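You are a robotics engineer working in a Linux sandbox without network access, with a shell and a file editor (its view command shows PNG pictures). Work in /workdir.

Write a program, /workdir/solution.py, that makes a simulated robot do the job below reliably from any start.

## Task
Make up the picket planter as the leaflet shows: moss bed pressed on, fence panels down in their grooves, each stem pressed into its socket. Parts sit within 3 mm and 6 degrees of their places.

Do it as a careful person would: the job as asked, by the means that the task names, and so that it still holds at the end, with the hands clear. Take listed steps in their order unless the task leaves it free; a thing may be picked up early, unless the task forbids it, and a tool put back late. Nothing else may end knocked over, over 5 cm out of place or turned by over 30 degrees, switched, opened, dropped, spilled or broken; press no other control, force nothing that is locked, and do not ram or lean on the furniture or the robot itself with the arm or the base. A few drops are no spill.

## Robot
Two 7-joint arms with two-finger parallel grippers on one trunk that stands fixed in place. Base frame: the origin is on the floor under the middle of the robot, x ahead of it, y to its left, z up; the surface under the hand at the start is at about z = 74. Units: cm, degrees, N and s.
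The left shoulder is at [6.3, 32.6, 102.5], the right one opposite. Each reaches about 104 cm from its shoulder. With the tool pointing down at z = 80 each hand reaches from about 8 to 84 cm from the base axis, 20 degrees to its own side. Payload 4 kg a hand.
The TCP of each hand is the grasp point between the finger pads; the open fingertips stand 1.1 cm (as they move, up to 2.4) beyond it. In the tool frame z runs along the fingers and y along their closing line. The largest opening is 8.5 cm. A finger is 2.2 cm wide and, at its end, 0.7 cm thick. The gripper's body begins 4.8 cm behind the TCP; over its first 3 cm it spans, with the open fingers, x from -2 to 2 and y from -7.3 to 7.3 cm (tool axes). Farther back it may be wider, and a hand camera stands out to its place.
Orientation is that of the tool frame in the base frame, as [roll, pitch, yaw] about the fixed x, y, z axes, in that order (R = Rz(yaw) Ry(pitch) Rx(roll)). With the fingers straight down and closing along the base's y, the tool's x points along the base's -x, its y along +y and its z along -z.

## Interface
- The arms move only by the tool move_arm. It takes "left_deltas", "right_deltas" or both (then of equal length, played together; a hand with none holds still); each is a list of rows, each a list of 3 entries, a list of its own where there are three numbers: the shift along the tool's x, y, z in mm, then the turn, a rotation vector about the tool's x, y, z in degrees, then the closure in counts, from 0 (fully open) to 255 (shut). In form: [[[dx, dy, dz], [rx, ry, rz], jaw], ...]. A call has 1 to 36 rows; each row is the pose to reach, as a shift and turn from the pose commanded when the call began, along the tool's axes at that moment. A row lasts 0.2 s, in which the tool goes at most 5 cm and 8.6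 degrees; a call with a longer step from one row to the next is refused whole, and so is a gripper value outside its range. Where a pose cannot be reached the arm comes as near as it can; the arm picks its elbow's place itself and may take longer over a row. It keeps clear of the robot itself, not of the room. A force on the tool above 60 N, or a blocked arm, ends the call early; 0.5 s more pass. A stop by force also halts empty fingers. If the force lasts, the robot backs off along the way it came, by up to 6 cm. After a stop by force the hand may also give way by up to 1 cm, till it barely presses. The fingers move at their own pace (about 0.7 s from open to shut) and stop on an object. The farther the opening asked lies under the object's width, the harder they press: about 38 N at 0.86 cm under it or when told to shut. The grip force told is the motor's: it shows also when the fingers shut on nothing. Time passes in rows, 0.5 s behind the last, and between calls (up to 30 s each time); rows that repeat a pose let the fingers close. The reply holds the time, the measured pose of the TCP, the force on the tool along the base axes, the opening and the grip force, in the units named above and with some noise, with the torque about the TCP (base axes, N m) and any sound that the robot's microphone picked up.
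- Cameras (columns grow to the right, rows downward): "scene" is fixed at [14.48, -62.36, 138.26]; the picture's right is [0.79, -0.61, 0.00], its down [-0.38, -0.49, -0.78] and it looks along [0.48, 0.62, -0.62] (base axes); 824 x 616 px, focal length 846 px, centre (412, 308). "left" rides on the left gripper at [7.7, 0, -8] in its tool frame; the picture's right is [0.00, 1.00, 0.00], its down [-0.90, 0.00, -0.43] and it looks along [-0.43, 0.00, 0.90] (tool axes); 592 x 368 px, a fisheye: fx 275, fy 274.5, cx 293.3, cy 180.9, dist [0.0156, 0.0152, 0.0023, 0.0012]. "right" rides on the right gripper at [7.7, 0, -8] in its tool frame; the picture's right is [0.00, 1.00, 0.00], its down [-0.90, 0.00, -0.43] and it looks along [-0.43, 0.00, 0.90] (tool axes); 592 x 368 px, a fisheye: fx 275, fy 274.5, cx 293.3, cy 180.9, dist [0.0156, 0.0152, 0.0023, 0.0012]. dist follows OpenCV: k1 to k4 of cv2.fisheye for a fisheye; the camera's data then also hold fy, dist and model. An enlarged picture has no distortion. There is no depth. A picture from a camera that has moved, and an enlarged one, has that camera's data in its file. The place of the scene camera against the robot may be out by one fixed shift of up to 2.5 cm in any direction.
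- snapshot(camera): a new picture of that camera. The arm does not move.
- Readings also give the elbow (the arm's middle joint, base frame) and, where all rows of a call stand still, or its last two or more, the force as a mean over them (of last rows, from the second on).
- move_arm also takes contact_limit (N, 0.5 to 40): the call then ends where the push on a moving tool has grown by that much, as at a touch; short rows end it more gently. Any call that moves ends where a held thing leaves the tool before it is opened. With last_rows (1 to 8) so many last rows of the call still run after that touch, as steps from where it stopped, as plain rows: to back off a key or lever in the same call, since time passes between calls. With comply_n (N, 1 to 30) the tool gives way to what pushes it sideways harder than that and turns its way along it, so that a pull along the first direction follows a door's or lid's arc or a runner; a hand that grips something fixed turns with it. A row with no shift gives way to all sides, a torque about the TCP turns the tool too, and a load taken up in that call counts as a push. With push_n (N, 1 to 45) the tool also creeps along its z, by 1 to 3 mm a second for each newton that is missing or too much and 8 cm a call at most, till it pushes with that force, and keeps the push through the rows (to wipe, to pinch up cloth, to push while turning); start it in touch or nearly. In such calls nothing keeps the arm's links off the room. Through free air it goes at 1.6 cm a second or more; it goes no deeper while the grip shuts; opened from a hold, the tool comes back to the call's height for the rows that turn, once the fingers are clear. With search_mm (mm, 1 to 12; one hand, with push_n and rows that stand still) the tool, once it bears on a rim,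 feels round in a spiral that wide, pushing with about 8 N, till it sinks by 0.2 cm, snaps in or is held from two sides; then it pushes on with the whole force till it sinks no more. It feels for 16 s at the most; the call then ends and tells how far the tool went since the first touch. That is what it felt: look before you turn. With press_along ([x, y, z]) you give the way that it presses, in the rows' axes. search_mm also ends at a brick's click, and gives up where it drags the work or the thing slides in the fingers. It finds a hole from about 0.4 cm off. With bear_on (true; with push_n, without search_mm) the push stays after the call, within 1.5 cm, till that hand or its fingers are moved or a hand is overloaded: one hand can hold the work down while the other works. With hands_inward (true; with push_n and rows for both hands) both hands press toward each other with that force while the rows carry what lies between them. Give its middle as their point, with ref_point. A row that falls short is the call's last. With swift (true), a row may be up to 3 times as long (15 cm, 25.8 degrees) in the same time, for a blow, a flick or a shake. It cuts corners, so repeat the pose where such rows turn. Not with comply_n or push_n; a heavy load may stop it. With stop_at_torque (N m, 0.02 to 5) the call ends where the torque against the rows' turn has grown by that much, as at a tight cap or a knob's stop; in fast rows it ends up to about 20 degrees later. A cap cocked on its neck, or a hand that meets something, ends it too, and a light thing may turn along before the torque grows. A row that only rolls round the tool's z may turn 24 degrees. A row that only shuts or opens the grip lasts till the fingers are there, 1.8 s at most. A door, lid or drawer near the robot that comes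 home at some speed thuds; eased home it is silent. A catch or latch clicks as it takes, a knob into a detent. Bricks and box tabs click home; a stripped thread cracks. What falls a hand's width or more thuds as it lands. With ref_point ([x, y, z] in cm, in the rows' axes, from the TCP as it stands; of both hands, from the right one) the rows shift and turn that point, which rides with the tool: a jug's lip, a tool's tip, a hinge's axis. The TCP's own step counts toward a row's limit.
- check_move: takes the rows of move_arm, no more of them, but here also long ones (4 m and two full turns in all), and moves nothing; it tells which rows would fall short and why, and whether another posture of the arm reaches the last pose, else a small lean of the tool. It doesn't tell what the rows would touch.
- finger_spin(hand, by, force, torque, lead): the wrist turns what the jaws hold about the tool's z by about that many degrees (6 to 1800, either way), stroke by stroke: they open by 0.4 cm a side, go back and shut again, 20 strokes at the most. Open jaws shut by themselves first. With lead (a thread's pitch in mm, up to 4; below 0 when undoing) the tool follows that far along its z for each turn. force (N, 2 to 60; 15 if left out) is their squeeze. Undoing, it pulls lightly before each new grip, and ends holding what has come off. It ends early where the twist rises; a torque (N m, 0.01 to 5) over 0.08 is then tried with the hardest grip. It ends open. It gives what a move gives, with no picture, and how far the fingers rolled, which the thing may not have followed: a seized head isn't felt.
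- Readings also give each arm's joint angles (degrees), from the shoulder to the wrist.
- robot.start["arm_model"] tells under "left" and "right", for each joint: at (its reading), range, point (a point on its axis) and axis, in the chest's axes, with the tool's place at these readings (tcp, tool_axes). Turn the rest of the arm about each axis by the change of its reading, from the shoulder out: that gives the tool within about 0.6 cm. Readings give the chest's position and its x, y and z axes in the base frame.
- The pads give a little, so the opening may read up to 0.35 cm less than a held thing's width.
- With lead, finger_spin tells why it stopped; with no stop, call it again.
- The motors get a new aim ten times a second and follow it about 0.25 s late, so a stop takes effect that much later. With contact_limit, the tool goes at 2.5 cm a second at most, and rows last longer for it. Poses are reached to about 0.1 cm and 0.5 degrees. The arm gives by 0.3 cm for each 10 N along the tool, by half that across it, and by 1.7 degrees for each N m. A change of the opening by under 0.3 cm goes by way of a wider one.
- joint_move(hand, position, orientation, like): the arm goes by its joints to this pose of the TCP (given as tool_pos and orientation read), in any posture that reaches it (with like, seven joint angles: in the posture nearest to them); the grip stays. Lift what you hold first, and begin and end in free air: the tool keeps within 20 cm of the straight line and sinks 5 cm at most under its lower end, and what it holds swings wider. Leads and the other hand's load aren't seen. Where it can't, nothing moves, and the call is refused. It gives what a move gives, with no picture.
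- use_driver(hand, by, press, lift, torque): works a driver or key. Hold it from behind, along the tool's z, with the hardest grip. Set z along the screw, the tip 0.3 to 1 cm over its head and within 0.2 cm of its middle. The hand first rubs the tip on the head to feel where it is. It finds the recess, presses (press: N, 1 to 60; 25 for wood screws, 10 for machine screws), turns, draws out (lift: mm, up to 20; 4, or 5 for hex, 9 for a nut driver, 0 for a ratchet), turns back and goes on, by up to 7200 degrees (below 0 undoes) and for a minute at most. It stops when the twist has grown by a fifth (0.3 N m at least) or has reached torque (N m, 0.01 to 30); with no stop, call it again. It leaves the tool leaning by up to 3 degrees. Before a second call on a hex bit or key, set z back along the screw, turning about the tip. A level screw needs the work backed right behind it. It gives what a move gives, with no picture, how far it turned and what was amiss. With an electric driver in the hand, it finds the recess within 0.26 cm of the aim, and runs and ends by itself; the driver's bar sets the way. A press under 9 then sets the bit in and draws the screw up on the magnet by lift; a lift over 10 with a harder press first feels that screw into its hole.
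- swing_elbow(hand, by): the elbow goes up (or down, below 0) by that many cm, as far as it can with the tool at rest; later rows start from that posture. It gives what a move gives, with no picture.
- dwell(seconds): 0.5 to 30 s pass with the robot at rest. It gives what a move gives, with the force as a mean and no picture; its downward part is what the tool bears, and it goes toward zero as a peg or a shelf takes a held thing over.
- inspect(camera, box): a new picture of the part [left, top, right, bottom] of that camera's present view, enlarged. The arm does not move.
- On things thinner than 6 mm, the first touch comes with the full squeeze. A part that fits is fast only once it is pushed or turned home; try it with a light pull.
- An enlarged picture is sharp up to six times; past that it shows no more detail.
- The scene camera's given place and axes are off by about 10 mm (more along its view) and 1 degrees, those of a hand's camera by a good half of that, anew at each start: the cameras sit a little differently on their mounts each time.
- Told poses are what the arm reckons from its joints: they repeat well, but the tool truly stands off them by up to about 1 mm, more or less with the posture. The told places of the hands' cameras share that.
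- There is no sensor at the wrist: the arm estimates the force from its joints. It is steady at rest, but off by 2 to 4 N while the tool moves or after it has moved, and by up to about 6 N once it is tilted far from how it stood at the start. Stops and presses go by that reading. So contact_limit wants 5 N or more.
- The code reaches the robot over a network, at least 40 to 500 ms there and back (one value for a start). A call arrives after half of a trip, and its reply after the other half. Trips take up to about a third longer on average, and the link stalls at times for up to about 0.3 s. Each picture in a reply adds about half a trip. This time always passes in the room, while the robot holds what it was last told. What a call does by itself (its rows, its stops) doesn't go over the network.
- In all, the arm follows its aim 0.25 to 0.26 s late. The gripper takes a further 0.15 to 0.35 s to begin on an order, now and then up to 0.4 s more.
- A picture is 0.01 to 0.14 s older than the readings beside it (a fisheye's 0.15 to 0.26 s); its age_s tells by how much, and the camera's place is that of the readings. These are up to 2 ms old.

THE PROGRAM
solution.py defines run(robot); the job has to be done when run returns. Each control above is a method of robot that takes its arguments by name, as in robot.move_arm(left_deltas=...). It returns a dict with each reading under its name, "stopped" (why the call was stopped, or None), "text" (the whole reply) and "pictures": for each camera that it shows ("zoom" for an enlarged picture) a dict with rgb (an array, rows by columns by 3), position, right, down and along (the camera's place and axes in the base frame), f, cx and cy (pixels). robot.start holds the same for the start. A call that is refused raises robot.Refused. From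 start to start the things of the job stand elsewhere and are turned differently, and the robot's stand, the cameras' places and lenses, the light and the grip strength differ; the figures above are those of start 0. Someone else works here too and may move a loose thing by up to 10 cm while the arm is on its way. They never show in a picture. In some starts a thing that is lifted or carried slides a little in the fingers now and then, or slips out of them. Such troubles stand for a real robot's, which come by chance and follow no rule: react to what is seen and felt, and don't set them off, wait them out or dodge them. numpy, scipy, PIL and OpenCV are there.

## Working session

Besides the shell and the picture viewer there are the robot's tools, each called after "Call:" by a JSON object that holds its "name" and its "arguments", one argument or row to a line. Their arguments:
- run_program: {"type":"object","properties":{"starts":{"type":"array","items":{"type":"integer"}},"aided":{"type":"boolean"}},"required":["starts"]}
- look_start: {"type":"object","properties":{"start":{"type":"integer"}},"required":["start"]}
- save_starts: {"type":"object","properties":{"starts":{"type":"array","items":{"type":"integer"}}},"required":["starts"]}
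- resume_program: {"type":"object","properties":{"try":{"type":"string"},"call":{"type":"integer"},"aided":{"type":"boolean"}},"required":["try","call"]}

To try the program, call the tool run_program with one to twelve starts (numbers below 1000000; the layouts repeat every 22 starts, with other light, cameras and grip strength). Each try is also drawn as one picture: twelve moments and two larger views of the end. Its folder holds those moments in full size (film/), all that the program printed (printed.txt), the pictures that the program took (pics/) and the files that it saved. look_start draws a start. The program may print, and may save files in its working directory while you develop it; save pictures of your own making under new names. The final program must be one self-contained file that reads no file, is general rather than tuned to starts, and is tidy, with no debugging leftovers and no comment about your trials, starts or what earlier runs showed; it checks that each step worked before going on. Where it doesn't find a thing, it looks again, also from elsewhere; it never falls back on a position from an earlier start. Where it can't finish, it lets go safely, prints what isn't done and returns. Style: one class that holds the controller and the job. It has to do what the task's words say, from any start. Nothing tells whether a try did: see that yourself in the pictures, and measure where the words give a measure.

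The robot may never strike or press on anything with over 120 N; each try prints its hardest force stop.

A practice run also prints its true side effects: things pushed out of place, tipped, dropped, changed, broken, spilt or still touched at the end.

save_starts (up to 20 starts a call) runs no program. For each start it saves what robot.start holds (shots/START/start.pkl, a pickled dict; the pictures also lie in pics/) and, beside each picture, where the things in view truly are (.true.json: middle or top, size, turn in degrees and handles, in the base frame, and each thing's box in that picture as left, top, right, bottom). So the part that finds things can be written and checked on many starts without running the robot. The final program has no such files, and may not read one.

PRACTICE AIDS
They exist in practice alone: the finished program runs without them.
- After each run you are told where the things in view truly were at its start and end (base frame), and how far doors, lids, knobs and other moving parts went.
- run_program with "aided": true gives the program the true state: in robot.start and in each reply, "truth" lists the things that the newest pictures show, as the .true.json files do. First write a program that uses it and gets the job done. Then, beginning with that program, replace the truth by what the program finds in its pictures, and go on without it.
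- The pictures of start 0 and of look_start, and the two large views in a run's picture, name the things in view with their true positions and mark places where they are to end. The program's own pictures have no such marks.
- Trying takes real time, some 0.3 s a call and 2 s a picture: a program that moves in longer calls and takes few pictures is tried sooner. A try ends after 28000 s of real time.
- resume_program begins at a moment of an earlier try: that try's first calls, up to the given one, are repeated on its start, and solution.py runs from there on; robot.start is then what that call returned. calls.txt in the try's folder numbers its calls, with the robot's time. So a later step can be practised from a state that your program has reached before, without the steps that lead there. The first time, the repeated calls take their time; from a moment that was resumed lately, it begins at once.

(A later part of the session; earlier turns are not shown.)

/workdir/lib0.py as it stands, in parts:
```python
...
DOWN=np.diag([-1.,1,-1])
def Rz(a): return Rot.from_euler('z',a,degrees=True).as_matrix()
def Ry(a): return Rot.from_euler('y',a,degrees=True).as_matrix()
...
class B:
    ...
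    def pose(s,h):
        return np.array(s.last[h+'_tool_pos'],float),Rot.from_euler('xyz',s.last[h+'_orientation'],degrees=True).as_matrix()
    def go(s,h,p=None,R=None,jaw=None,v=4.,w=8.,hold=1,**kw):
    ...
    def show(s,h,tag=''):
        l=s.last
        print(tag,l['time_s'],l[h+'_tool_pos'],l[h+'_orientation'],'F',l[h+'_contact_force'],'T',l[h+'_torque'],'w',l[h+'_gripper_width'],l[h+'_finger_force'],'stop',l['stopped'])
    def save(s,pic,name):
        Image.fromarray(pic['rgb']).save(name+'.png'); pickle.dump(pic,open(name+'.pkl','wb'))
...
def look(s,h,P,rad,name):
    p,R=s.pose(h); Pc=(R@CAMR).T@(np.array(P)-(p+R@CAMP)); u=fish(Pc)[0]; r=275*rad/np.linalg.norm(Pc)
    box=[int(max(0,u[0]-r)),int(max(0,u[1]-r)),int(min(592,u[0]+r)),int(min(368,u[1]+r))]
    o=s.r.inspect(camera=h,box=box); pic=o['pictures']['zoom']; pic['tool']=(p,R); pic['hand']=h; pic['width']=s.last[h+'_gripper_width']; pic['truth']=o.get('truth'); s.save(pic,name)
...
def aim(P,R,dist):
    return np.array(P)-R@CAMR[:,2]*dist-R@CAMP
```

View /workdir/v/a.png

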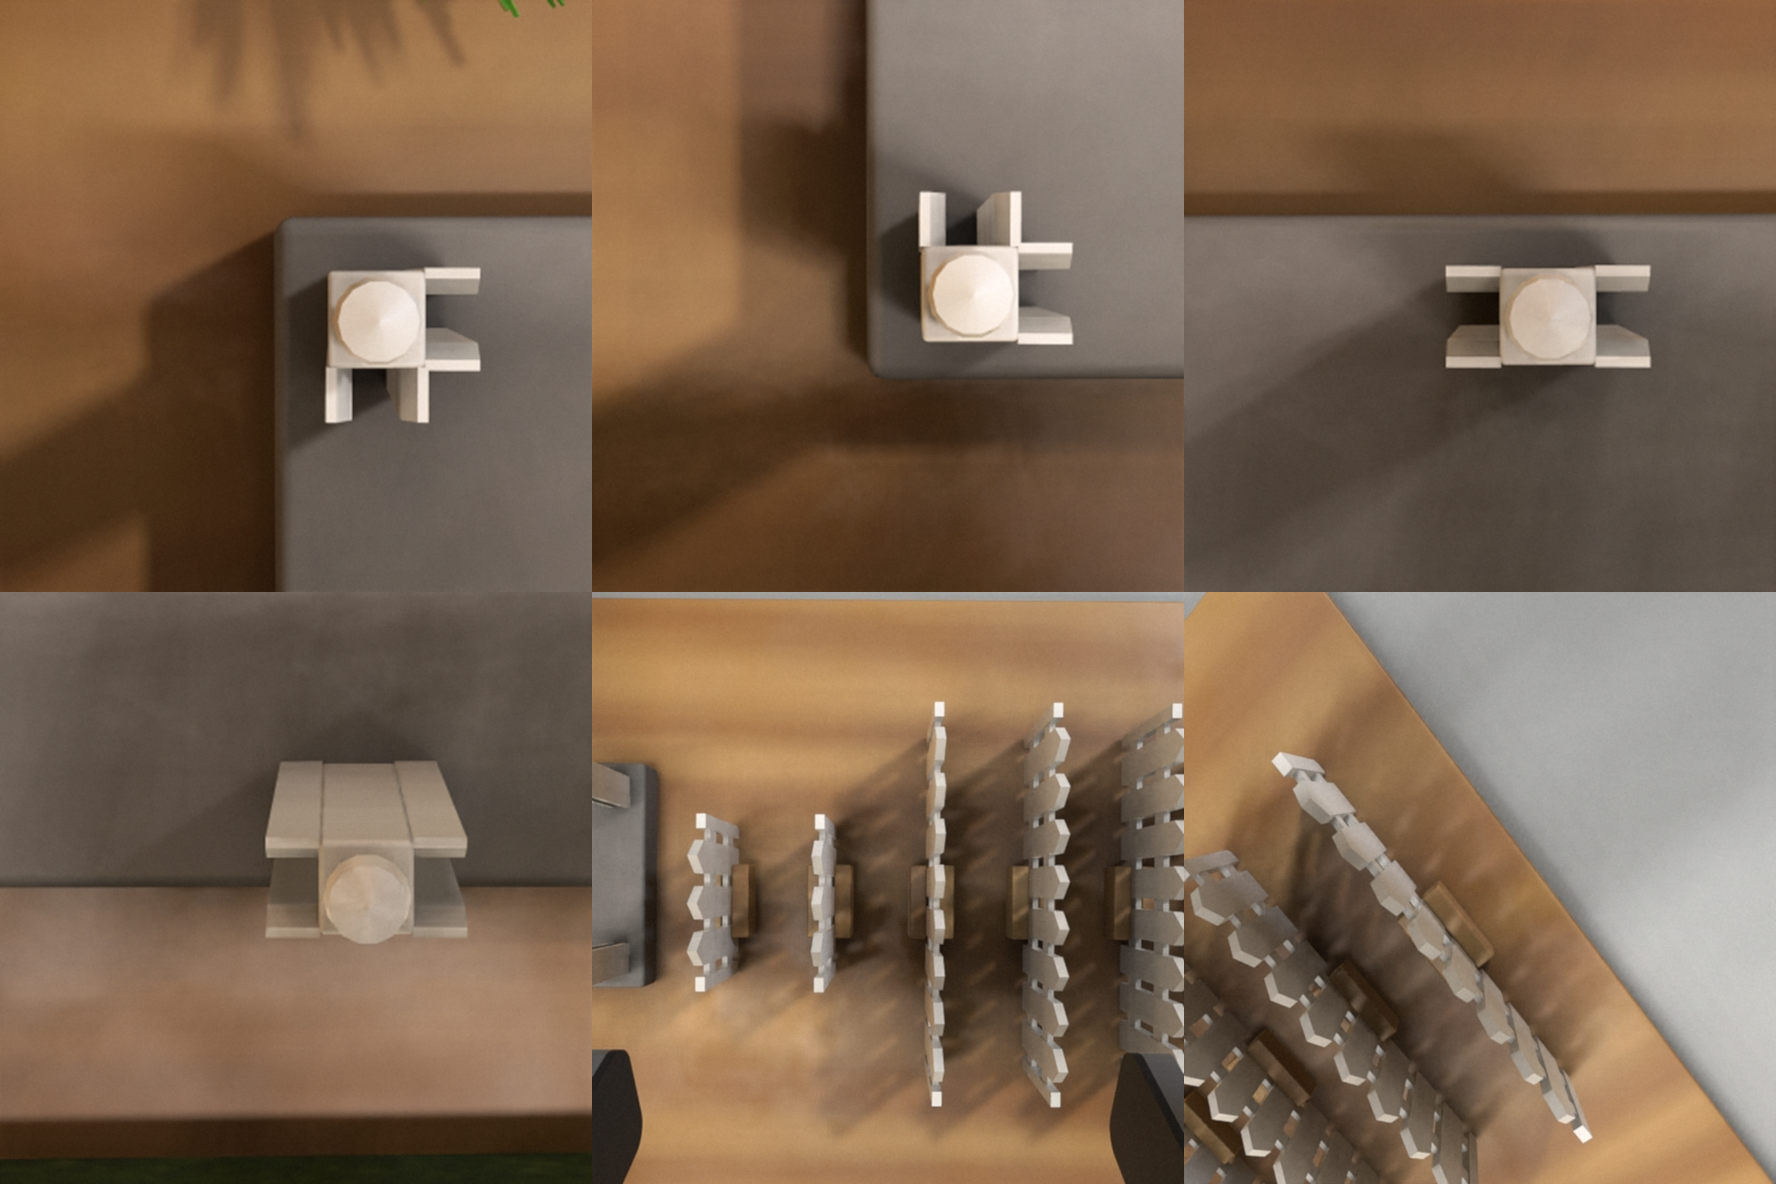

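View /workdir/v/b.png

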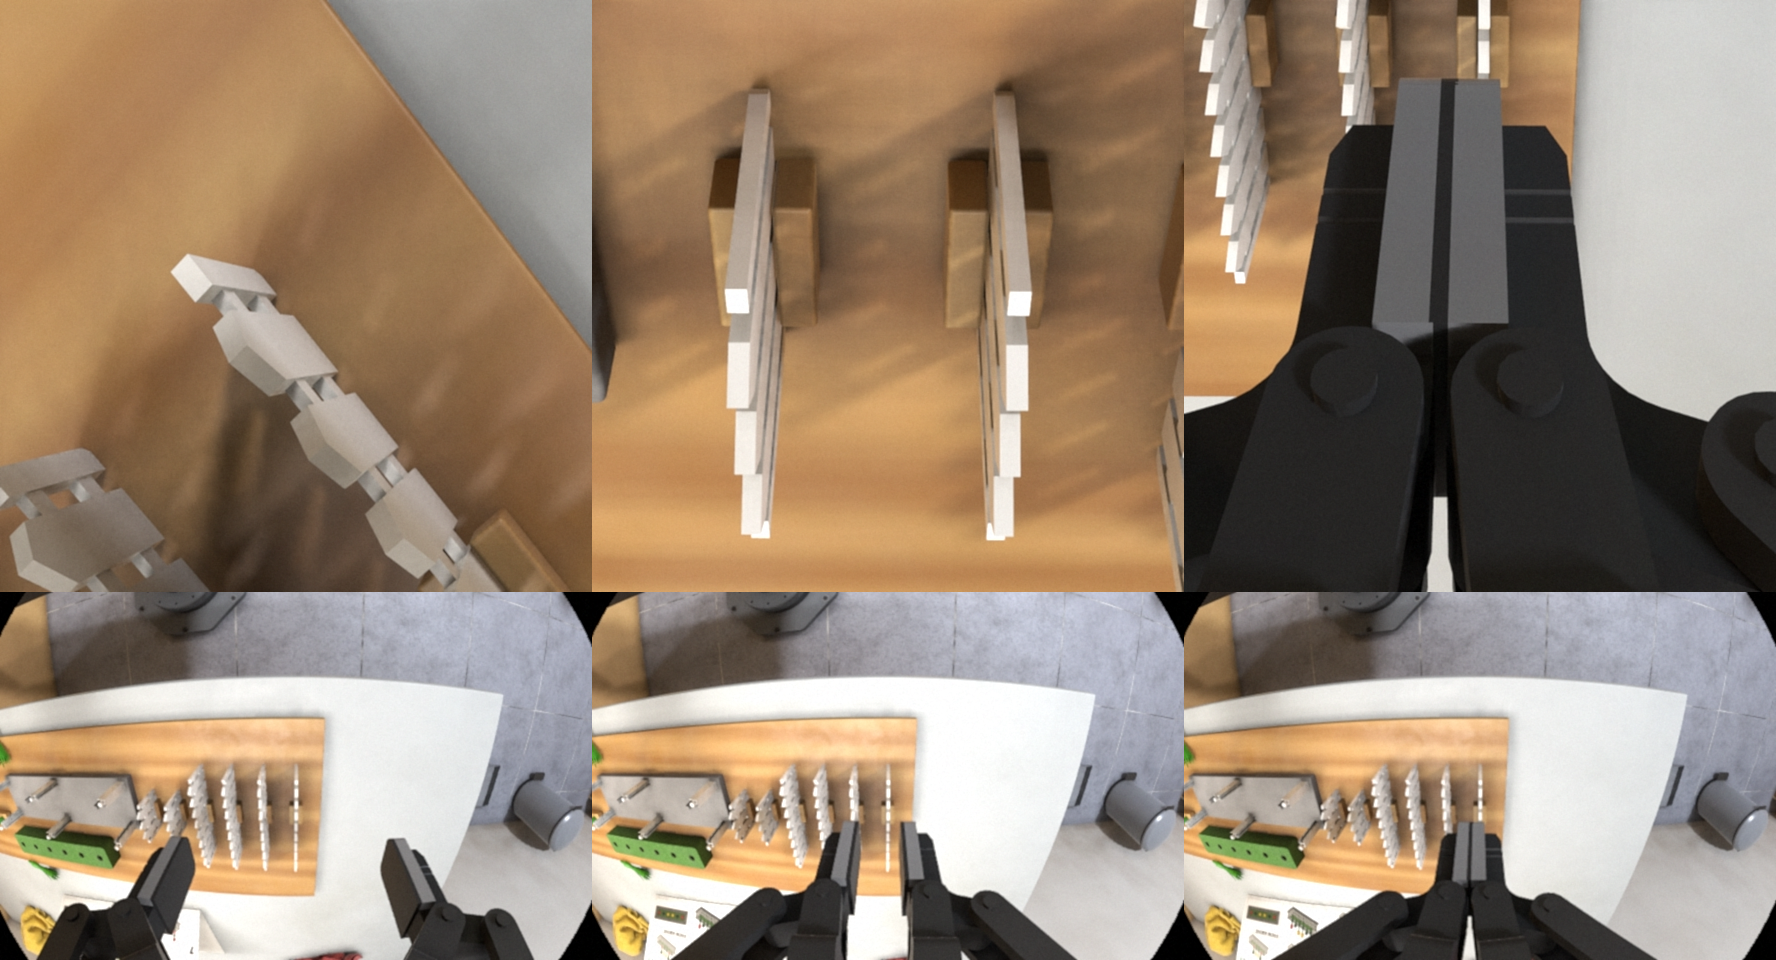

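View /workdir/runs/004_start0/film.png

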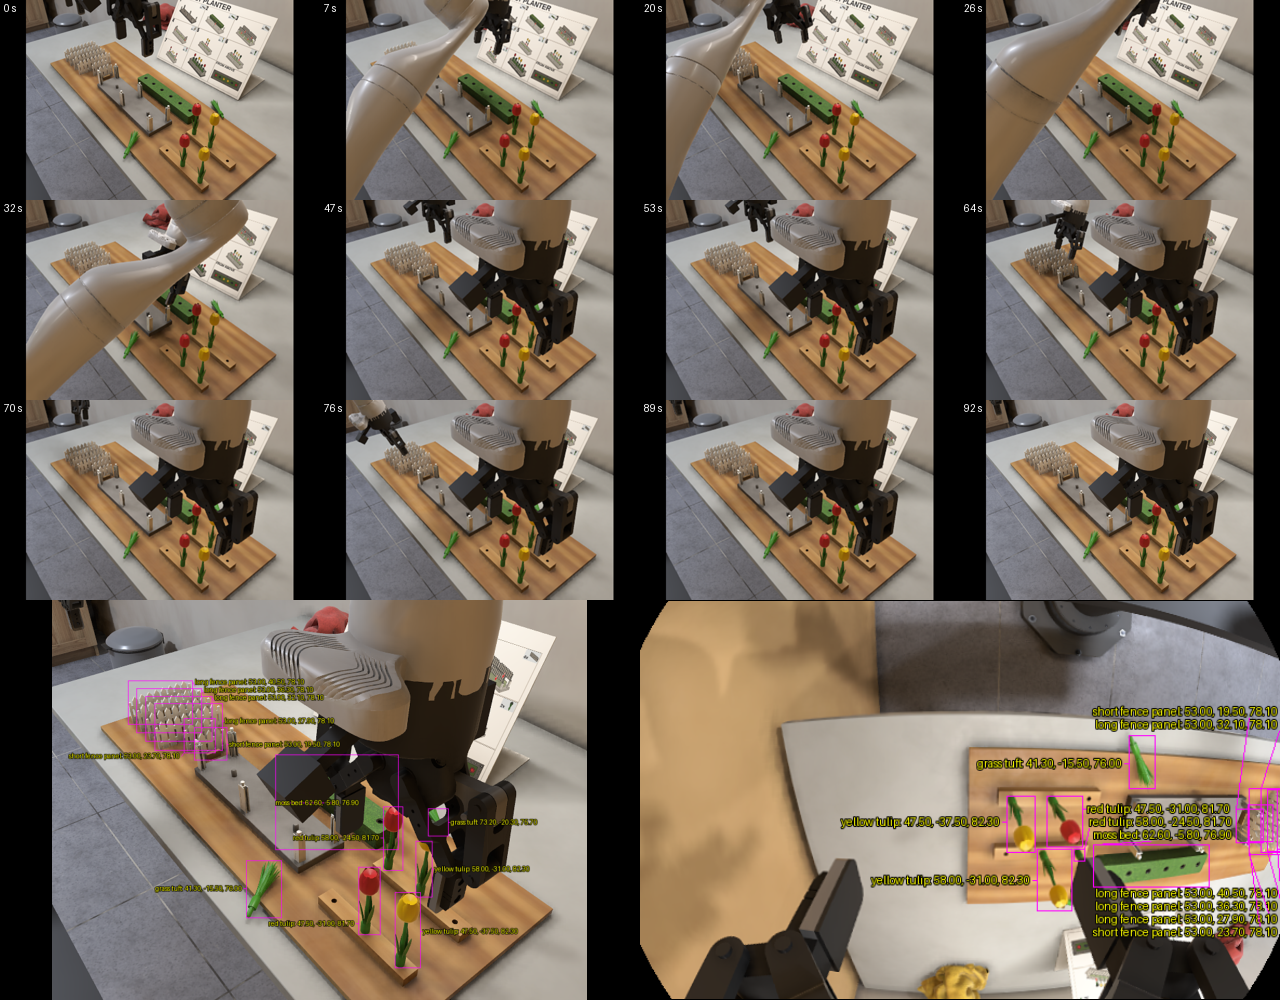

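```bash
cd /workdir; python3 -c "
import pickle
for n in range(26):
    s=pickle.load(open(f'shots/{n}/start.pkl','rb'))
    print(n,s['left_joint angles'],s['right_joint angles'])
"
cat > kin.py <<'E'
import numpy as np,pickle
from scipy.spatial.transform import Rotation as Rot
def rot(ax,a):
    K=np.array([[0,-ax[2],ax[1]],[ax[2],0,-ax[0]],[-ax[1],ax[0],0]]);return np.eye(3)+np.sin(a)*K+(1-np.cos(a))*K@K
def fk(m,q,chest=np.array([0,0,102.48])):
    R=np.eye(3);t=np.zeros(3);pts=[];axs=[]
    for p,a,q0,qq in zip(m['point'],m['axis'],m['at'],q):
        p=np.array(p);a=np.array(a)/np.linalg.norm(a)
        pts.append(R@p+t+chest);axs.append(R@a)
        Q=rot(a,np.radians(qq-q0)); t=R@(p-Q@p)+t; R=R@Q
    return R@np.array(m['tcp'])+t+chest,R@np.array(m['tool_axes']).T,np.array(pts),np.array(axs)
if __name__=='__main__':
    np.set_printoptions(precision=2,suppress=True)
    s=pickle.load(open('shots/0/start.pkl','rb'))
    for h in ('left','right'):
        p,R,pts,axs=fk(s['arm_model'][h],np.zeros(7));print(p);print(R);print(np.c_[pts,axs])
E
python3 kin.py
```

```text
0 [141.5, -47.2, 85.2, 90.2, 47.1, 93.3, 125.0] [-33.5, 20.2, -73.8, 84.6, 19.3, 89.4, 140.6]
1 [-2.4, 12.5, -29.8, 88.6, 6.3, 80.5, 152.2] [-14.0, 31.5, -50.2, 83.3, 24.4, 76.5, 142.3]
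2 [-6.2, 13.0, -35.7, 83.8, 7.6, 85.6, 150.6] [2.7, 16.9, -32.2, 78.3, 8.9, 87.3, 145.9]
3 [1.5, 30.6, -32.8, 76.9, 16.4, 77.1, 145.7] [-43.4, 32.0, -84.0, 81.9, 32.0, 93.6, 142.8]
4 [2.2, 33.5, -36.8, 74.3, 19.7, 78.5, 141.7] [-41.0, 34.2, -81.7, 86.6, 33.8, 88.2, 139.8]
5 [10.7, 34.8, -28.4, 69.9, 16.1, 79.1, 142.1] [-30.4, 17.8, -66.6, 87.5, 16.3, 85.3, 143.5]
6 [-3.1, 31.2, -40.8, 74.8, 20.0, 81.0, 143.5] [-37.7, 36.8, -79.4, 89.9, 36.4, 83.7, 136.4]
7 [25.0, 27.0, -16.2, 79.3, 7.6, 74.7, 138.5] [39.2, 19.5, 63.9, 84.8, -17.4, 86.5, -155.6]
8 [9.1, 23.2, -32.2, 81.3, 12.4, 79.0, 138.5] [-48.7, 27.7, -82.2, 82.3, 27.5, 93.1, 149.2]
9 [12.1, 20.0, -26.1, 72.8, 8.5, 89.2, 143.1] [-32.9, 20.7, -73.1, 86.8, 19.8, 87.1, 139.7]
10 [-45.7, 29.2, -76.9, 90.7, 28.6, 83.0, 146.8] [15.2, 36.0, -24.6, 66.9, 14.4, 80.1, 142.0]
11 [-26.7, 17.6, -45.6, 81.4, 12.5, 86.2, 161.6] [-3.8, 20.2, -42.1, 86.2, 13.6, 78.8, 140.9]
12 [12.9, 21.0, -25.4, 78.1, 8.9, 82.9, 142.0] [-33.3, 20.9, -73.2, 89.1, 20.0, 84.8, 139.6]
13 [19.1, 22.4, -20.3, 74.0, 7.6, 84.8, 141.4] [115.7, -35.8, 75.7, 90.5, 35.0, 97.8, 142.4]
14 [-5.0, 17.6, -39.8, 87.1, 11.4, 79.4, 144.4] [-26.8, 31.9, -66.6, 81.8, 29.2, 84.9, 141.0]
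15 [8.4, 16.8, -23.8, 85.0, 6.8, 79.6, 147.4] [-32.5, 21.3, -72.6, 89.9, 20.4, 83.8, 138.9]
16 [47.5, 18.9, 3.3, 74.3, -1.1, 86.9, 135.7] [30.8, 27.8, 52.9, 86.9, -22.5, 76.4, -155.7]
17 [-17.0, 22.9, -43.2, 81.6, 15.6, 81.6, 153.9] [3.0, 21.1, -37.2, 80.2, 12.7, 82.9, 140.1]
18 [8.7, 17.4, -24.7, 82.9, 7.3, 81.3, 146.5] [-30.9, 33.3, -70.9, 85.0, 31.4, 83.8, 139.6]
19 [2.9, 16.2, -29.7, 84.5, 8.1, 81.4, 147.2] [-1.1, 20.8, -41.0, 82.4, 13.7, 81.8, 140.0]
20 [12.6, 36.4, -29.3, 66.6, 17.1, 81.1, 140.3] [37.7, 34.3, 77.1, 91.2, -33.7, 81.7, -137.8]
21 [-7.4, 25.9, -37.9, 77.2, 15.7, 82.1, 150.2] [-10.5, 30.9, -47.2, 79.7, 22.5, 79.0, 143.2]
22 [2.3, 8.8, -20.0, 85.6, 3.1, 86.2, 157.8] [-8.0, 18.5, -44.5, 86.2, 13.0, 80.6, 142.8]
23 [-1.0, 31.2, -38.4, 74.0, 19.0, 81.1, 143.8] [-47.0, 21.3, -86.2, 89.3, 21.3, 89.1, 140.7]
24 [-10.2, 18.2, -48.5, 80.4, 13.6, 87.2, 142.6] [-4.6, 18.1, -41.0, 83.5, 11.8, 82.8, 143.5]
25 [12.2, 24.3, -29.9, 80.5, 12.1, 78.3, 137.7] [-36.6, 39.2, -67.3, 81.0, 36.0, 83.0, 149.9]
[  6.    32.87 206.95]
[[-1.  0. -0.]
 [-0. -1. -0.]
 [-0. -0.  1.]]
[[  6.    33.    89.64   0.     0.    -1.  ]
 [  6.    33.54 102.48   0.     1.     0.  ]
 [  6.    34.17 123.52  -0.    -0.     1.  ]
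 [  6.    33.54 144.56  -0.     1.     0.  ]
 [  6.01  32.9  165.4    0.    -0.     1.  ]
 [  6.01  32.89 176.    -0.     1.     0.  ]
 [  6.01  32.87 192.75  -0.    -0.     1.  ]]
[  6.02 -32.86 206.94]
[[-1.  0.  0.]
 [-0. -1.  0.]
 [ 0.  0.  1.]]
[[  6.   -33.    89.64   0.     0.     1.  ]
 [  6.   -33.54 102.48  -0.     1.     0.  ]
 [  6.01 -34.18 123.52  -0.    -0.    -1.  ]
 [  6.01 -33.53 144.55  -0.     1.    -0.  ]
 [  6.   -32.89 165.4   -0.    -0.    -1.  ]
 [  6.01 -32.87 175.99  -0.     1.    -0.  ]
 [  6.01 -32.86 192.73  -0.    -0.    -1.  ]]
```

```bash
cd /workdir; cat > cal1.py <<'E'
import numpy as np,pickle,cv2,glob,sys
from scipy.optimize import least_squares
from scipy.spatial.transform import Rotation as Rot
from scipy import ndimage as ni
np.set_printoptions(precision=3,suppress=True,linewidth=150)
def cam(pic,d=np.zeros(6)):
    R=np.c_[pic['right'],pic['down'],pic['along']]; U,_,V=np.linalg.svd(R); R=U@V
    return pic['position']+R@d[:3], R@Rot.from_rotvec(d[3:],degrees=True).as_matrix()
def proj(pic,P,d=np.zeros(6),fs=1):
    c,R=cam(pic,d); Q=(np.atleast_2d(P)-c)@R
    return Q[:,:2]/Q[:,2:]*pic['f']*fs+[pic['cx'],pic['cy']]
def holes(pic):
    im=pic['rgb'].astype(float); g=im[...,1]-np.maximum(im[...,0],im[...,2]); gr=ni.gaussian_filter(g,.7)>15
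    H=ni.binary_fill_holes(gr)&~gr; L,n=ni.label(H); out=[]
    for i in range(1,n+1):
        m=L==i
        if m.sum()<60: continue
        ring=ni.binary_dilation(m,iterations=6)&~ni.binary_dilation(m,iterations=3)
        a=np.median(g[ring]); b=np.median(g[m]); w=np.clip((a-g)/(a-b)*2-.5,0,1)*ni.binary_dilation(m,iterations=3)
        w[ni.binary_erosion(m,iterations=2)]=1
        y,x=ni.center_of_mass(w); out.append((x,y,w.sum()))
    return np.array(out)
if __name__=='__main__':
  for h in ('right','left'):
    obs=[]
    P0=np.array([[62.6+k*4.4*np.cos(np.radians(-89)),-5.8+k*4.4*np.sin(np.radians(-89)),78.6] for k in np.arange(6)-2.5])
    for k in range(11):
        pic=pickle.load(open(f'runs/004_start0/c_{h}_{k}.pkl','rb')); H=holes(pic); u=proj(pic,P0)
        p,R=pic['tool']; c,Rc=cam(pic)
        if k==0:print(R.T@(c-p),R.T@Rc,pic['f'])
        for j in range(6):
            if len(H):
                e=np.linalg.norm(H[:,:2]-u[j],axis=1)
                if e.min()<40: obs.append((pic,j,H[e.argmin(),:2],k))
    for free in (0,1):
        def res(x): return np.concatenate([proj(p,x[7:].reshape(-1,3)[j],x[:6],1+free*x[6])[0]-u for p,j,u,k in obs]+[x[:6]*.02])
        r=least_squares(res,np.r_[np.zeros(7),P0.ravel()])
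        print(h,len(obs),'rms',np.sqrt(np.mean(r.fun**2)),r.x[:7]);print(r.x[7:].reshape(-1,3))
    e=r.fun[:-6].reshape(-1,2);ks=np.array([o[3] for o in obs]);print([(k,e[ks==k].mean(0).round(2).tolist()) for k in set(ks.tolist())])
E
python3 cal1.py
```

```text
[ 7.73  -0.032 -8.09 ] [[ 0.    -0.902 -0.431]
 [ 1.     0.    -0.   ]
 [ 0.001 -0.431  0.902]] 551.4
right 66 rms 0.7073465604776761 [  -0.266   -0.266    0.321   -0.835   -0.786   -0.382 3213.953]
[[ 62.339   5.974  78.691]
 [ 62.431   1.253  78.71 ]
 [ 62.537  -3.467  78.734]
 [ 62.63   -8.181  78.761]
 [ 62.725 -12.901  78.798]
 [ 62.82  -17.6    78.837]]
right 66 rms 0.6920749152119162 [-0.255 -0.265  0.352 -0.838 -0.836 -0.285 -0.02 ]
[[ 62.337   6.172  78.744]
 [ 62.432   1.381  78.73 ]
 [ 62.537  -3.423  78.736]
 [ 62.624  -8.228  78.762]
 [ 62.708 -13.031  78.816]
 [ 62.784 -17.798  78.891]]
[(0, [0.3, -0.6]), (1, [1.09, -0.51]), (2, [-0.51, -0.4]), (3, [-2.16, -0.86]), (4, [0.52, 0.46]), (5, [0.47, 0.49]), (6, [0.55, 0.34]), (7, [-0.2, 0.03]), (8, [-0.07, 0.63]), (9, [-0.02, 0.2]), (10, [0.12, 0.17])]
[ 7.76  -0.006 -7.96 ] [[ 0.001 -0.903 -0.431]
 [ 1.     0.001 -0.001]
 [ 0.001 -0.431  0.903]] 625.2
left 66 rms 0.389060560888371 [  1.179  -0.489  -0.102   1.02   -1.482   0.33  741.654]
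[[ 62.263   6.035  77.772]
 [ 62.209   1.232  77.868]
 [ 62.171  -3.567  77.973]
 [ 62.145  -8.379  78.03 ]
 [ 62.124 -13.218  78.082]
 [ 62.113 -18.065  78.122]]
left 66 rms 0.38326219337390255 [ 1.453 -0.381 -0.851  1.224 -1.882  0.332  0.026]
[[ 62.259   6.051  77.696]
 [ 62.201   1.249  77.804]
 [ 62.157  -3.549  77.924]
 [ 62.122  -8.361  77.999]
 [ 62.092 -13.198  78.071]
 [ 62.071 -18.045  78.132]]
[(0, [-0.35, 0.05]), (1, [0.7, -0.07]), (2, [0.06, -0.16]), (3, [0.1, -0.06]), (4, [0.06, 0.26]), (5, [-0.46, 0.01]), (6, [-0.13, -0.04]), (7, [-0.01, -0.05]), (8, [0.85, 0.69]), (9, [-0.17, 0.06]), (10, [-0.64, -0.68])]
```

```bash
cd /workdir; cat >> lib0.py <<'E'
def wrap(a): return (a+180)%360-180
def rz(a):
    c,s=np.cos(a),np.sin(a);o=np.zeros_like(c);return np.moveaxis(np.array([[c,-s,o],[s,c,o],[o,o,o+1]]),(0,1),(-2,-1))
def ry(a):
    c,s=np.cos(a),np.sin(a);o=np.zeros_like(c);return np.moveaxis(np.array([[c,o,s],[o,o+1,o],[-s,o,c]]),(0,1),(-2,-1))
def ik(h,p,R):
    side=1 if h=='left' else -1
    S=np.array([6,33*side,102.48]); W=np.array(p)-30.95*R[:,2]; d=np.linalg.norm(W-S); a,b=42.08,31.44
    if d>a+b-.3 or d<23: return None,-1
    n=(W-S)/d; up=np.array([0,0,1.])-n*n[2]; up/=np.linalg.norm(up); out=np.cross(up,n)*side
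    sw=np.radians(np.arange(-20,61,5.)); k=(a*a+d*d-b*b)/(2*d)
    E=S+k*n+np.sqrt(a*a-k*k)*(np.cos(sw)[:,None]*up+np.sin(sw)[:,None]*out)
    u=(E-S)/a; f=(W-E)/b
    t1=np.arctan2(u[:,1],u[:,0]);t2=np.arccos(u[:,2]);A=rz(t1)@ry(t2)
    g=np.einsum('nji,nj->ni',A,f);t3=np.arctan2(g[:,1],g[:,0]);t4=np.arccos(g[:,2]);A=A@rz(t3)@ry(t4)
    M=A.transpose(0,2,1)@R@np.diag([-1.,-1,1])
    t5=np.arctan2(M[:,1,2],M[:,0,2]);t6=np.arccos(M[:,2,2]);t7=np.arctan2(M[:,2,1],-M[:,2,0])
    q=np.degrees(np.c_[-t1*side,t2,t3*side,t4,t5*side,t6,t7*side])
    m=np.minimum(np.array([175,126,175,145,175,117,175])-abs(q),40).min(1)
    i=np.argmax(m-.15*abs(np.degrees(sw)-15)); return q[i],m[i]
UP=Rz(180)@DOWN
def jm(s,h,p,R):
    q,m=ik(h,p,R)
    e=Rot.from_matrix(R).as_euler('xyz',degrees=True)
    t=s.last['time_s']
    try: s.last=s.r.joint_move(hand=h,position=list(map(float,p)),orientation=list(map(float,e)),like=list(map(float,q)))
    except s.r.Refused as x: print('refused',x); return False
    print('jm',h,np.round(q),round(m),'->',s.last[h+'_joint angles'],round(s.last['time_s']-t,1),'s',s.last['stopped']); return True
B.jm=jm
def err(s,h,p,R):
    p0,R0=s.pose(h); return np.round((p0-p)*10,1),np.round(Rot.from_matrix(R0@R.T).as_rotvec(degrees=True),2)
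B.err=err
def extra(o):
    return [l for l in o['text'].split('\n') if not l.startswith(('left_','right_','chest','time_s','truth')) and 'joints allow' not in l]
E
cat > ex3.py <<'E'
def run(robot):
    b=B(robot)
    b.jm('right',[35,-50,112],UP)
    b.jm('left',[45,25,110],UP)
    h='left'
    for p,R in [([53,27.9,90],UP),([53,20,92],Rz(-90)@UP),([50,-5,95],Rz(-90)@Ry(-20)@UP)]:
        for i in range(4):
            o=b.go(h,p,R,hold=1); print(i,b.err(h,p,R),extra(o))
        b.last=robot.dwell(seconds=1);print('dw',b.err(h,p,R))
    b.go(h,[50,25,100],UP)
    h='left'; p=np.array([53,27.9,90])
    b.go(h,p,UP,jaw=190,hold=3);b.go(h,p,UP); b.look(h,(53,27.9,80),8,'pre')
    p[2]=81.6; b.go(h,p,UP,v=1.5); b.go(h,p,UP); b.show(h)
    o=b.go(h,jaw=255,hold=2); b.show(h,'grip');print(extra(o))
    b.go(h,[53,27.9,85],UP,v=.5); b.show(h)
    b.go(h,[53,27.9,95],UP,v=2); b.show(h)
    b.save(robot.snapshot(camera=h)['pictures'][h],'held'); b.look(h,(57,27.9,93),5,'heldz')
    b.go(h,[53,15,100],UP,v=2); b.show(h)
    R=Rz(90)@Ry(-60)@UP; P=(53,15,96.5)
    b.jm('right',aim(P,R,28),R); b.go('right',aim(P,R,28),R,hold=2); b.show('right')
    b.look('right',P,9,'side1'); b.look('right',(47,15,96.5),4,'side2'); b.look('right',(53,15,104),12,'side3')
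    b.go(h,[53,15,100],Rz(-90)@UP,hold=3);b.look('right',(53,15,104),12,'side4')
E
cat lib0.py ex3.py > solution.py
```

```text
(no output)
```

Call:
{"name": "run_program", "arguments": {
  "starts": [0],
  "aided": true
}}

```text
start 0: the program ran to its end; ended at 66 s after 36 calls; force stops 0; side effects: fence is still touched; picture: runs/005_start0/film.png
truly, at the start (base frame, cm): long fence panel middle [53.0, 40.5, 78.1], turned 0.0 degrees; long fence panel middle [53.0, 36.3, 78.1], turned 0.0 degrees; long fence panel middle [53.0, 32.1, 78.1], turned 0.0 degrees; long fence panel middle [53.0, 27.9, 78.1], turned 0.0 degrees; short fence panel middle [53.0, 23.7, 78.1], turned 0.0 degrees; short fence panel middle [53.0, 19.5, 78.1], turned 0.0 degrees; moss bed middle [62.6, -5.8, 76.9], turned -89.0 degrees; red tulip middle [58.0, -24.5, 81.7], turned -90.0 degrees; grass tuft middle [73.2, -20.3, 75.7], turned 143.0 degrees; yellow tulip middle [58.0, -31.0, 82.3], turned -90.0 degrees; yellow tulip middle [47.5, -37.5, 82.3], turned -90.0 degrees; grass tuft middle [41.3, -15.5, 76.0], turned 121.0 degrees; red tulip middle [47.5, -31.0, 81.7], turned -90.0 degrees; planter base middle [52.0, 0.0, 79.0], turned -90.0 degrees; planter kit board middle [56.0, 0.0, 75.4], turned -90.0 degrees
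truly, at the end (base frame, cm): long fence panel middle [53.0, 40.5, 78.1], turned 0.0 degrees; long fence panel middle [53.0, 36.3, 78.1], turned 0.0 degrees; long fence panel middle [53.0, 32.1, 78.1], turned 0.0 degrees; long fence panel middle [53.0, 15.1, 96.5], turned -90.0 degrees; short fence panel middle [53.0, 23.7, 78.1], turned 0.0 degrees; short fence panel middle [53.0, 19.5, 78.1], turned 0.0 degrees; moss bed middle [62.6, -5.8, 76.9], turned -89.0 degrees; red tulip middle [58.0, -24.5, 81.7], turned -90.0 degrees; grass tuft middle [73.2, -20.3, 75.7], turned 143.0 degrees; yellow tulip middle [58.0, -31.0, 82.3], turned -90.0 degrees; yellow tulip middle [47.5, -37.5, 82.3], turned -90.0 degrees; grass tuft middle [41.3, -15.5, 76.0], turned 121.0 degrees; red tulip middle [47.5, -31.0, 81.7], turned -90.0 degrees; planter base middle [52.0, 0.0, 79.0], turned -90.0 degrees; planter kit board middle [56.0, 0.0, 75.4], turned -90.0 degrees; planter leaflet middle [90.8, 1.0, 87.3], turned -84.0 degrees
jm right [-97.  10. -78.  90.  10.  88.  18.] 29 -> [-90.1, 11.2, -71.5, 88.4, 10.6, 88.1, 18.6] 6.9 s None
jm left [-23.  15. -46.  83.  11.  86. -23.] 31 -> [-20.0, 16.0, -43.0, 82.2, 11.1, 86.1, -22.3] 8.2 s None
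0 (array([ 0.1, -0.4, -0.7]), array([-0.1,  0.3,  0.1])) []
1 (array([-0.3,  0. ,  0.5]), array([-0.4, -0.2,  0.2])) []
2 (array([-0.1,  0.1, -0.6]), array([ 0.2, -0.1, -0.2])) []
3 (array([0. , 0.1, 0.8]), array([ 0.1, -0.2, -0.1])) []
dw (array([-0.1,  0.1,  0.6]), array([ 0.1, -0.1, -0.1]))
0 (array([ 1.4, -0.1, -0.5]), array([-0.2, -0. ,  0.2])) []
1 (array([-0.2,  0. ,  0.2]), array([-0.2, -0. ,  0.3])) []
2 (array([-0.7, -0.3,  0.1]), array([ 0.5,  0.1, -0.2])) []
3 (array([-0.1,  0.2, -0.6]), array([-0.2,  0. , -0.2])) []
dw (array([-0.1,  0.2, -0.6]), array([-0.2,  0. , -0.2]))
0 (array([ 0.4, -0.5, -0.4]), array([ 0.1, -0. ,  0. ])) []
1 (array([ 0.5, -0.1, -0.3]), array([ 0.1, -0. ,  0. ])) []
2 (array([0. , 0.7, 0.7]), array([ 0.1, -0. ,  0. ])) []
3 (array([-0.8,  0. , -0.4]), array([ 0.1, -0. ,  0. ])) []
dw (array([-0.7,  0. , -0.2]), array([ 0.1, -0. ,  0. ]))
 46.0 [53.03, 27.94, 81.67] [-179.9, -0.2, 0.0] F [1.3, -0.6, 1.9] T [0.05, 0.13, 0.04] w 2.2 0.1 stop None
grip 48.0 [53.03, 27.93, 81.67] [-179.9, -0.2, 0.0] F [1.3, -0.5, 2.0] T [0.05, 0.11, 0.04] w 0.32 32.7 stop None
[]
 50.2 [52.97, 27.96, 85.01] [-180.0, 0.3, 0.0] F [1.1, -0.6, 0.0] T [0.08, 0.04, 0.14] w 0.32 33.2 stop None
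 52.0 [52.95, 27.93, 94.99] [180.0, -0.1, 0.0] F [1.9, 0.8, -0.2] T [-0.15, 0.19, 0.22] w 0.32 33.4 stop None
 54.9 [53.05, 15.0, 99.96] [-180.0, -0.1, 0.0] F [1.5, -0.4, 2.5] T [0.09, 0.22, 0.17] w 0.32 33.3 stop None
jm right [ -7.  31. -27.  90. -55.  58. 105.] 40 -> [-7.3, 31.7, -27.1, 89.3, -54.6, 57.7, 104.7] 5.1 s None
 61.2 [52.95, 2.28, 108.97] [179.7, -59.8, 90.1] F [-1.3, 2.4, 2.0] T [-0.46, -0.28, 0.07] w 8.5 0.0 stop None
```

```bash
cd /workdir; cat > mont.py <<'E'
import sys
from PIL import Image
d=sys.argv[1];names=sys.argv[3:];c=int(sys.argv[2].split('x')[0]);s=float(sys.argv[2].split('x')[1]) if 'x' in sys.argv[2] else 1
ims=[Image.open(f'{d}/{n}.png' if not n.endswith('.png') else n) for n in names]
ims=[i.resize((int(i.width*s),int(i.height*s)),Image.LANCZOS) for i in ims]
w=max(i.width for i in ims);h=max(i.height for i in ims)
W=Image.new('RGB',(w*c,h*((len(ims)+c-1)//c)))
for i,m in enumerate(ims): W.paste(m,((i%c)*w,(i//c)*h))
W.save('v/a.png')
E
python3 mont.py runs/005_start0 3 held heldz side1 side2 side3 side4
```

```text
(no output)
```

View /workdir/v/a.png

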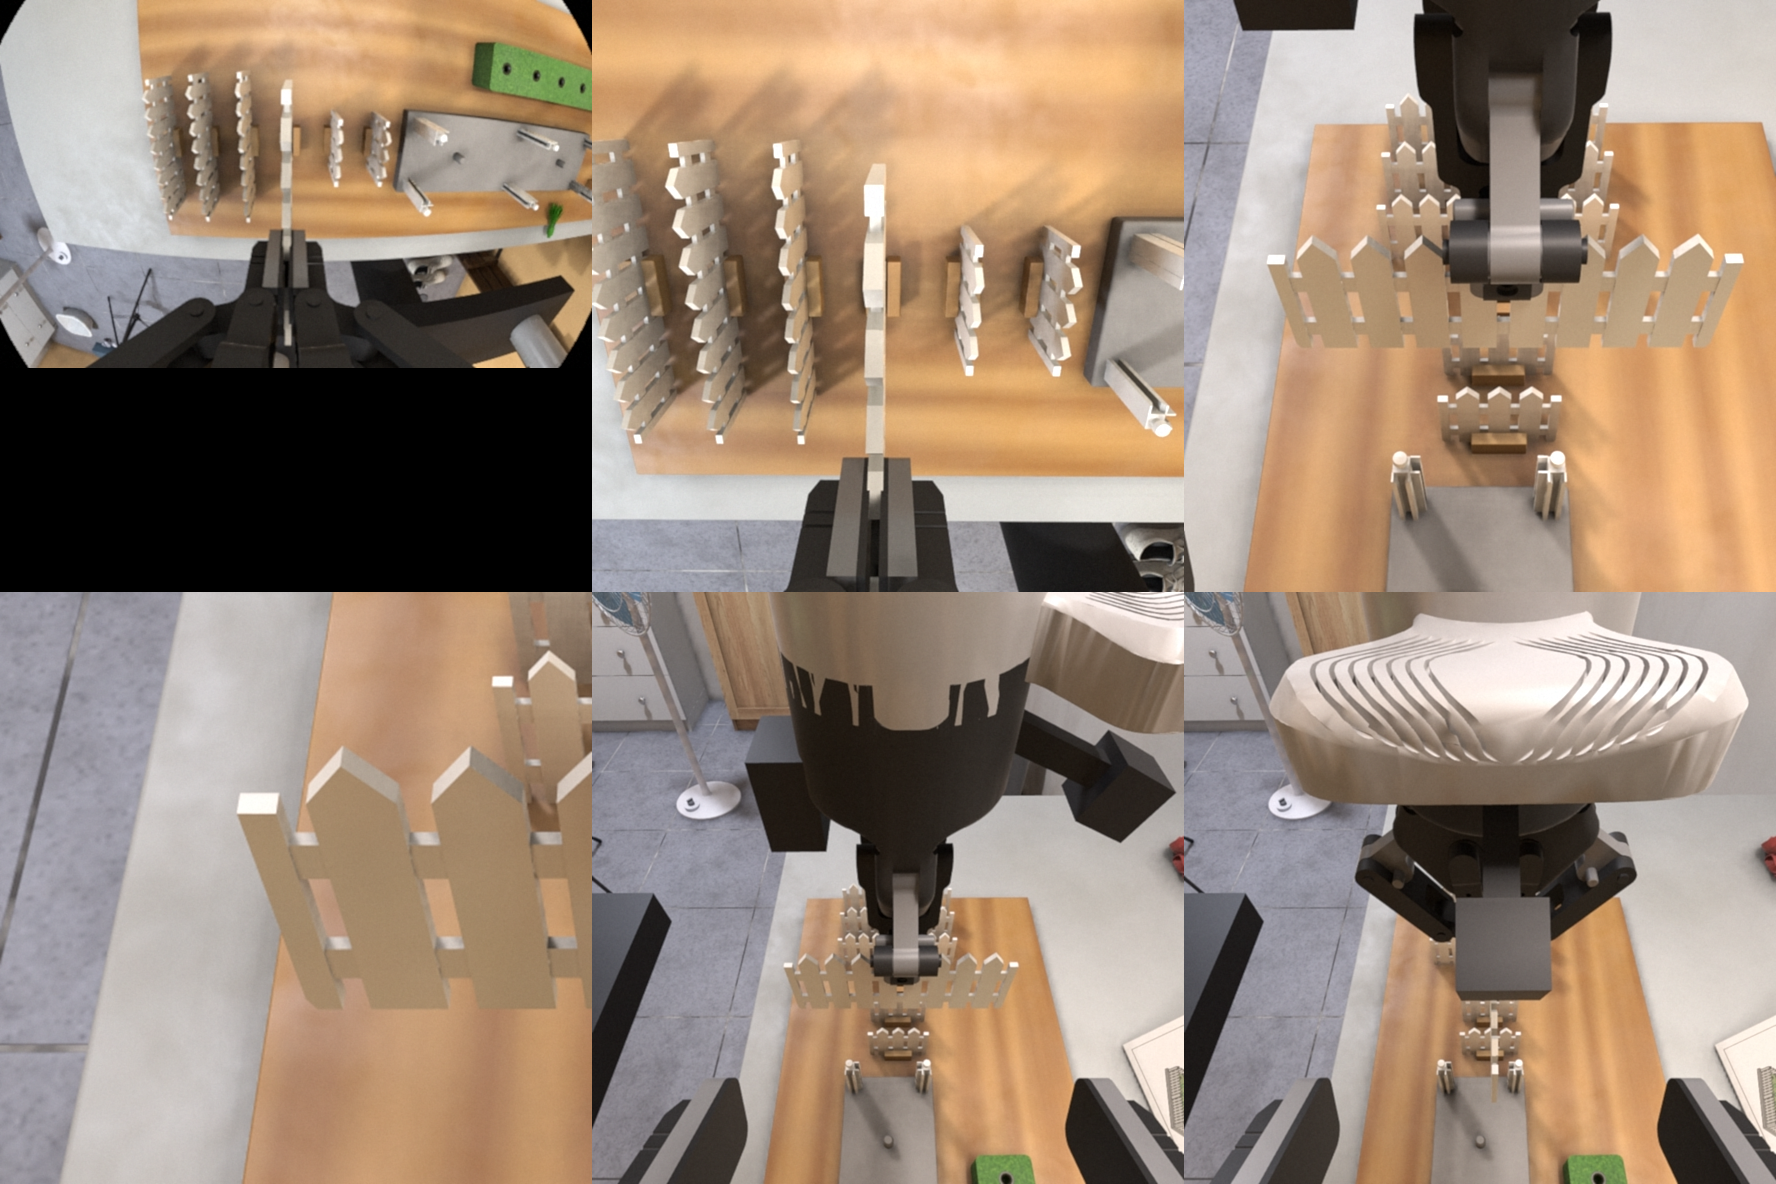

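```bash
cd /workdir; cat > rect.py <<'E'
from cal1 import *
from PIL import Image
DR=np.array([-0.266,-0.266,0.321,-0.835,-0.786,-0.382])
def load(n): return pickle.load(open(n+'.pkl','rb'))
def rectify(pic,O,U,V,ur,vr,s,d=DR,step=1):
    us=np.arange(ur[0],ur[1],1/s);vs=np.arange(vr[1],vr[0],-1/s)
    P=np.array(O)+us[None,:,None]*np.array(U)+vs[:,None,None]*np.array(V)
    m=proj(pic,P.reshape(-1,3),d).reshape(len(vs),len(us),2).astype(np.float32)
    im=cv2.remap(pic['rgb'],m[...,0],m[...,1],cv2.INTER_CUBIC); g=im.copy()
    for u in np.arange(np.ceil(ur[0]/step)*step,ur[1],step):
        x=int(round((u-ur[0])*s));cv2.line(g,(x,0),(x,len(vs)),(0,255,255),1);cv2.putText(im,f'{u:g}',(x+2,10),0,.35,(0,0,255))
    for v in np.arange(np.ceil(vr[0]/step)*step,vr[1],step):
        y=int(round((vr[1]-v)*s));cv2.line(g,(0,y),(len(us),y),(0,255,255),1);cv2.putText(im,f'{v:g}',(0,y-2),0,.35,(0,0,255))
    return (im*.75+g*.25).astype(np.uint8)
def out(ims,n='v/a.png'):
    H=max(i.shape[0] for i in ims);Image.fromarray(np.hstack([np.pad(i,((0,H-i.shape[0]),(0,0),(0,0))) for i in ims])).save(n)
E
python3 -c "
from rect import *
d='runs/005_start0/'
out([rectify(load(d+'side2'),[53.05,14.85,93.5],[1,0,0],[0,0,1],(-8,-2.5),(-.5,6.5),100,step=.5),
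rectify(load(d+'side3'),[53.05,14,99.96],[1,0,0],[0,0,1],(-10,12),(-7,16),30),
rectify(load('runs/004_start0/post0'),[48.3,-15.3,81.8],[0,1,0],[-1,0,0],(-1,1.6),(-1.6,1),200,step=.2)])
"
```

```text
(no output)
```

View /workdir/v/a.png

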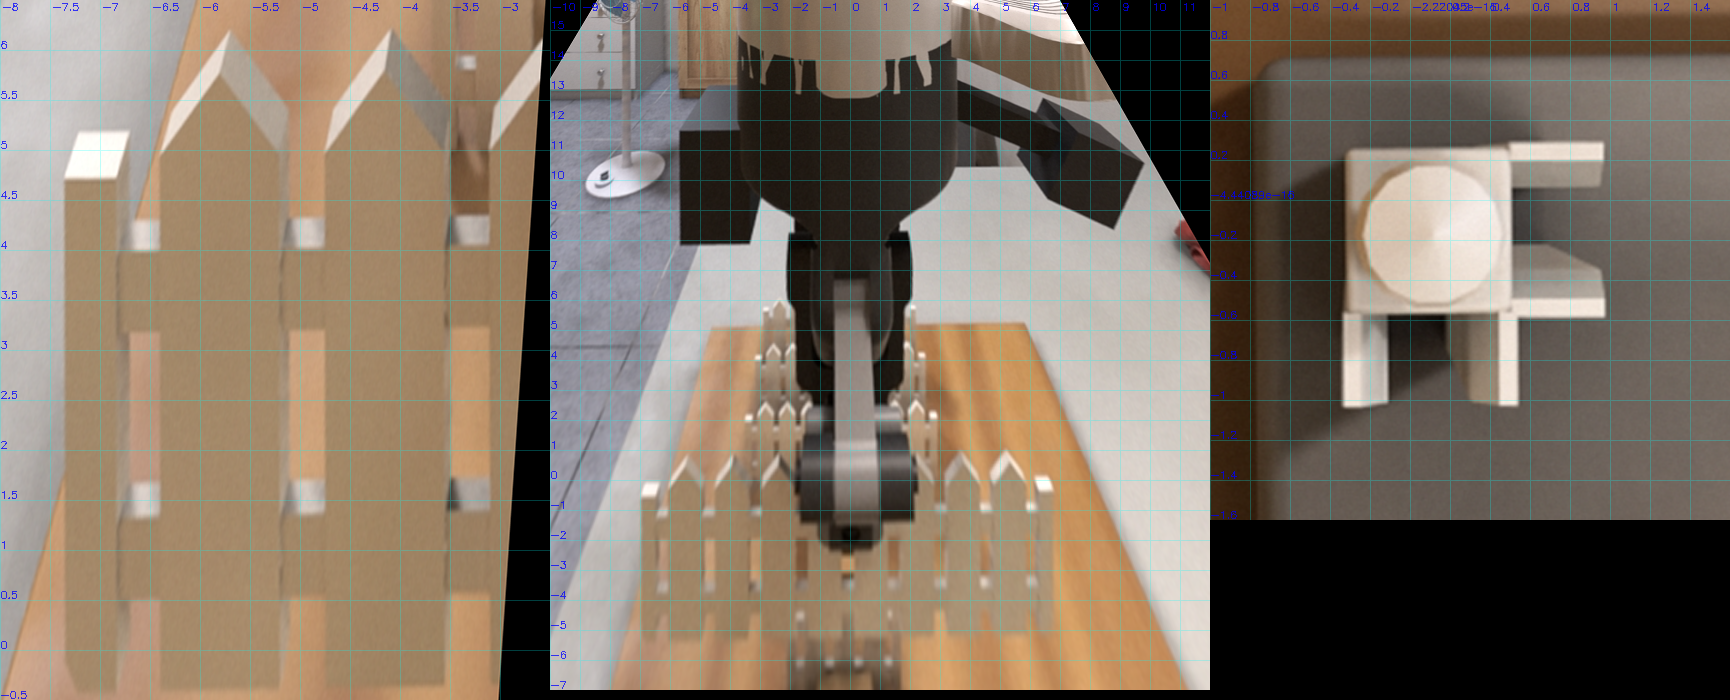

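```bash
cd /workdir; python3 mont.py . 5x0.62 $(for i in 1 2 3 4 5 6 7 8 9 10 11 12 13 14 15 16 17 18 19 20 21 22 23 24 25; do if [ $((i%2)) = 0 ]; then echo shots/$i/pics/000_left.png; else echo shots/$i/pics/000_right.png; fi; done)
```

```text
(no output)
```

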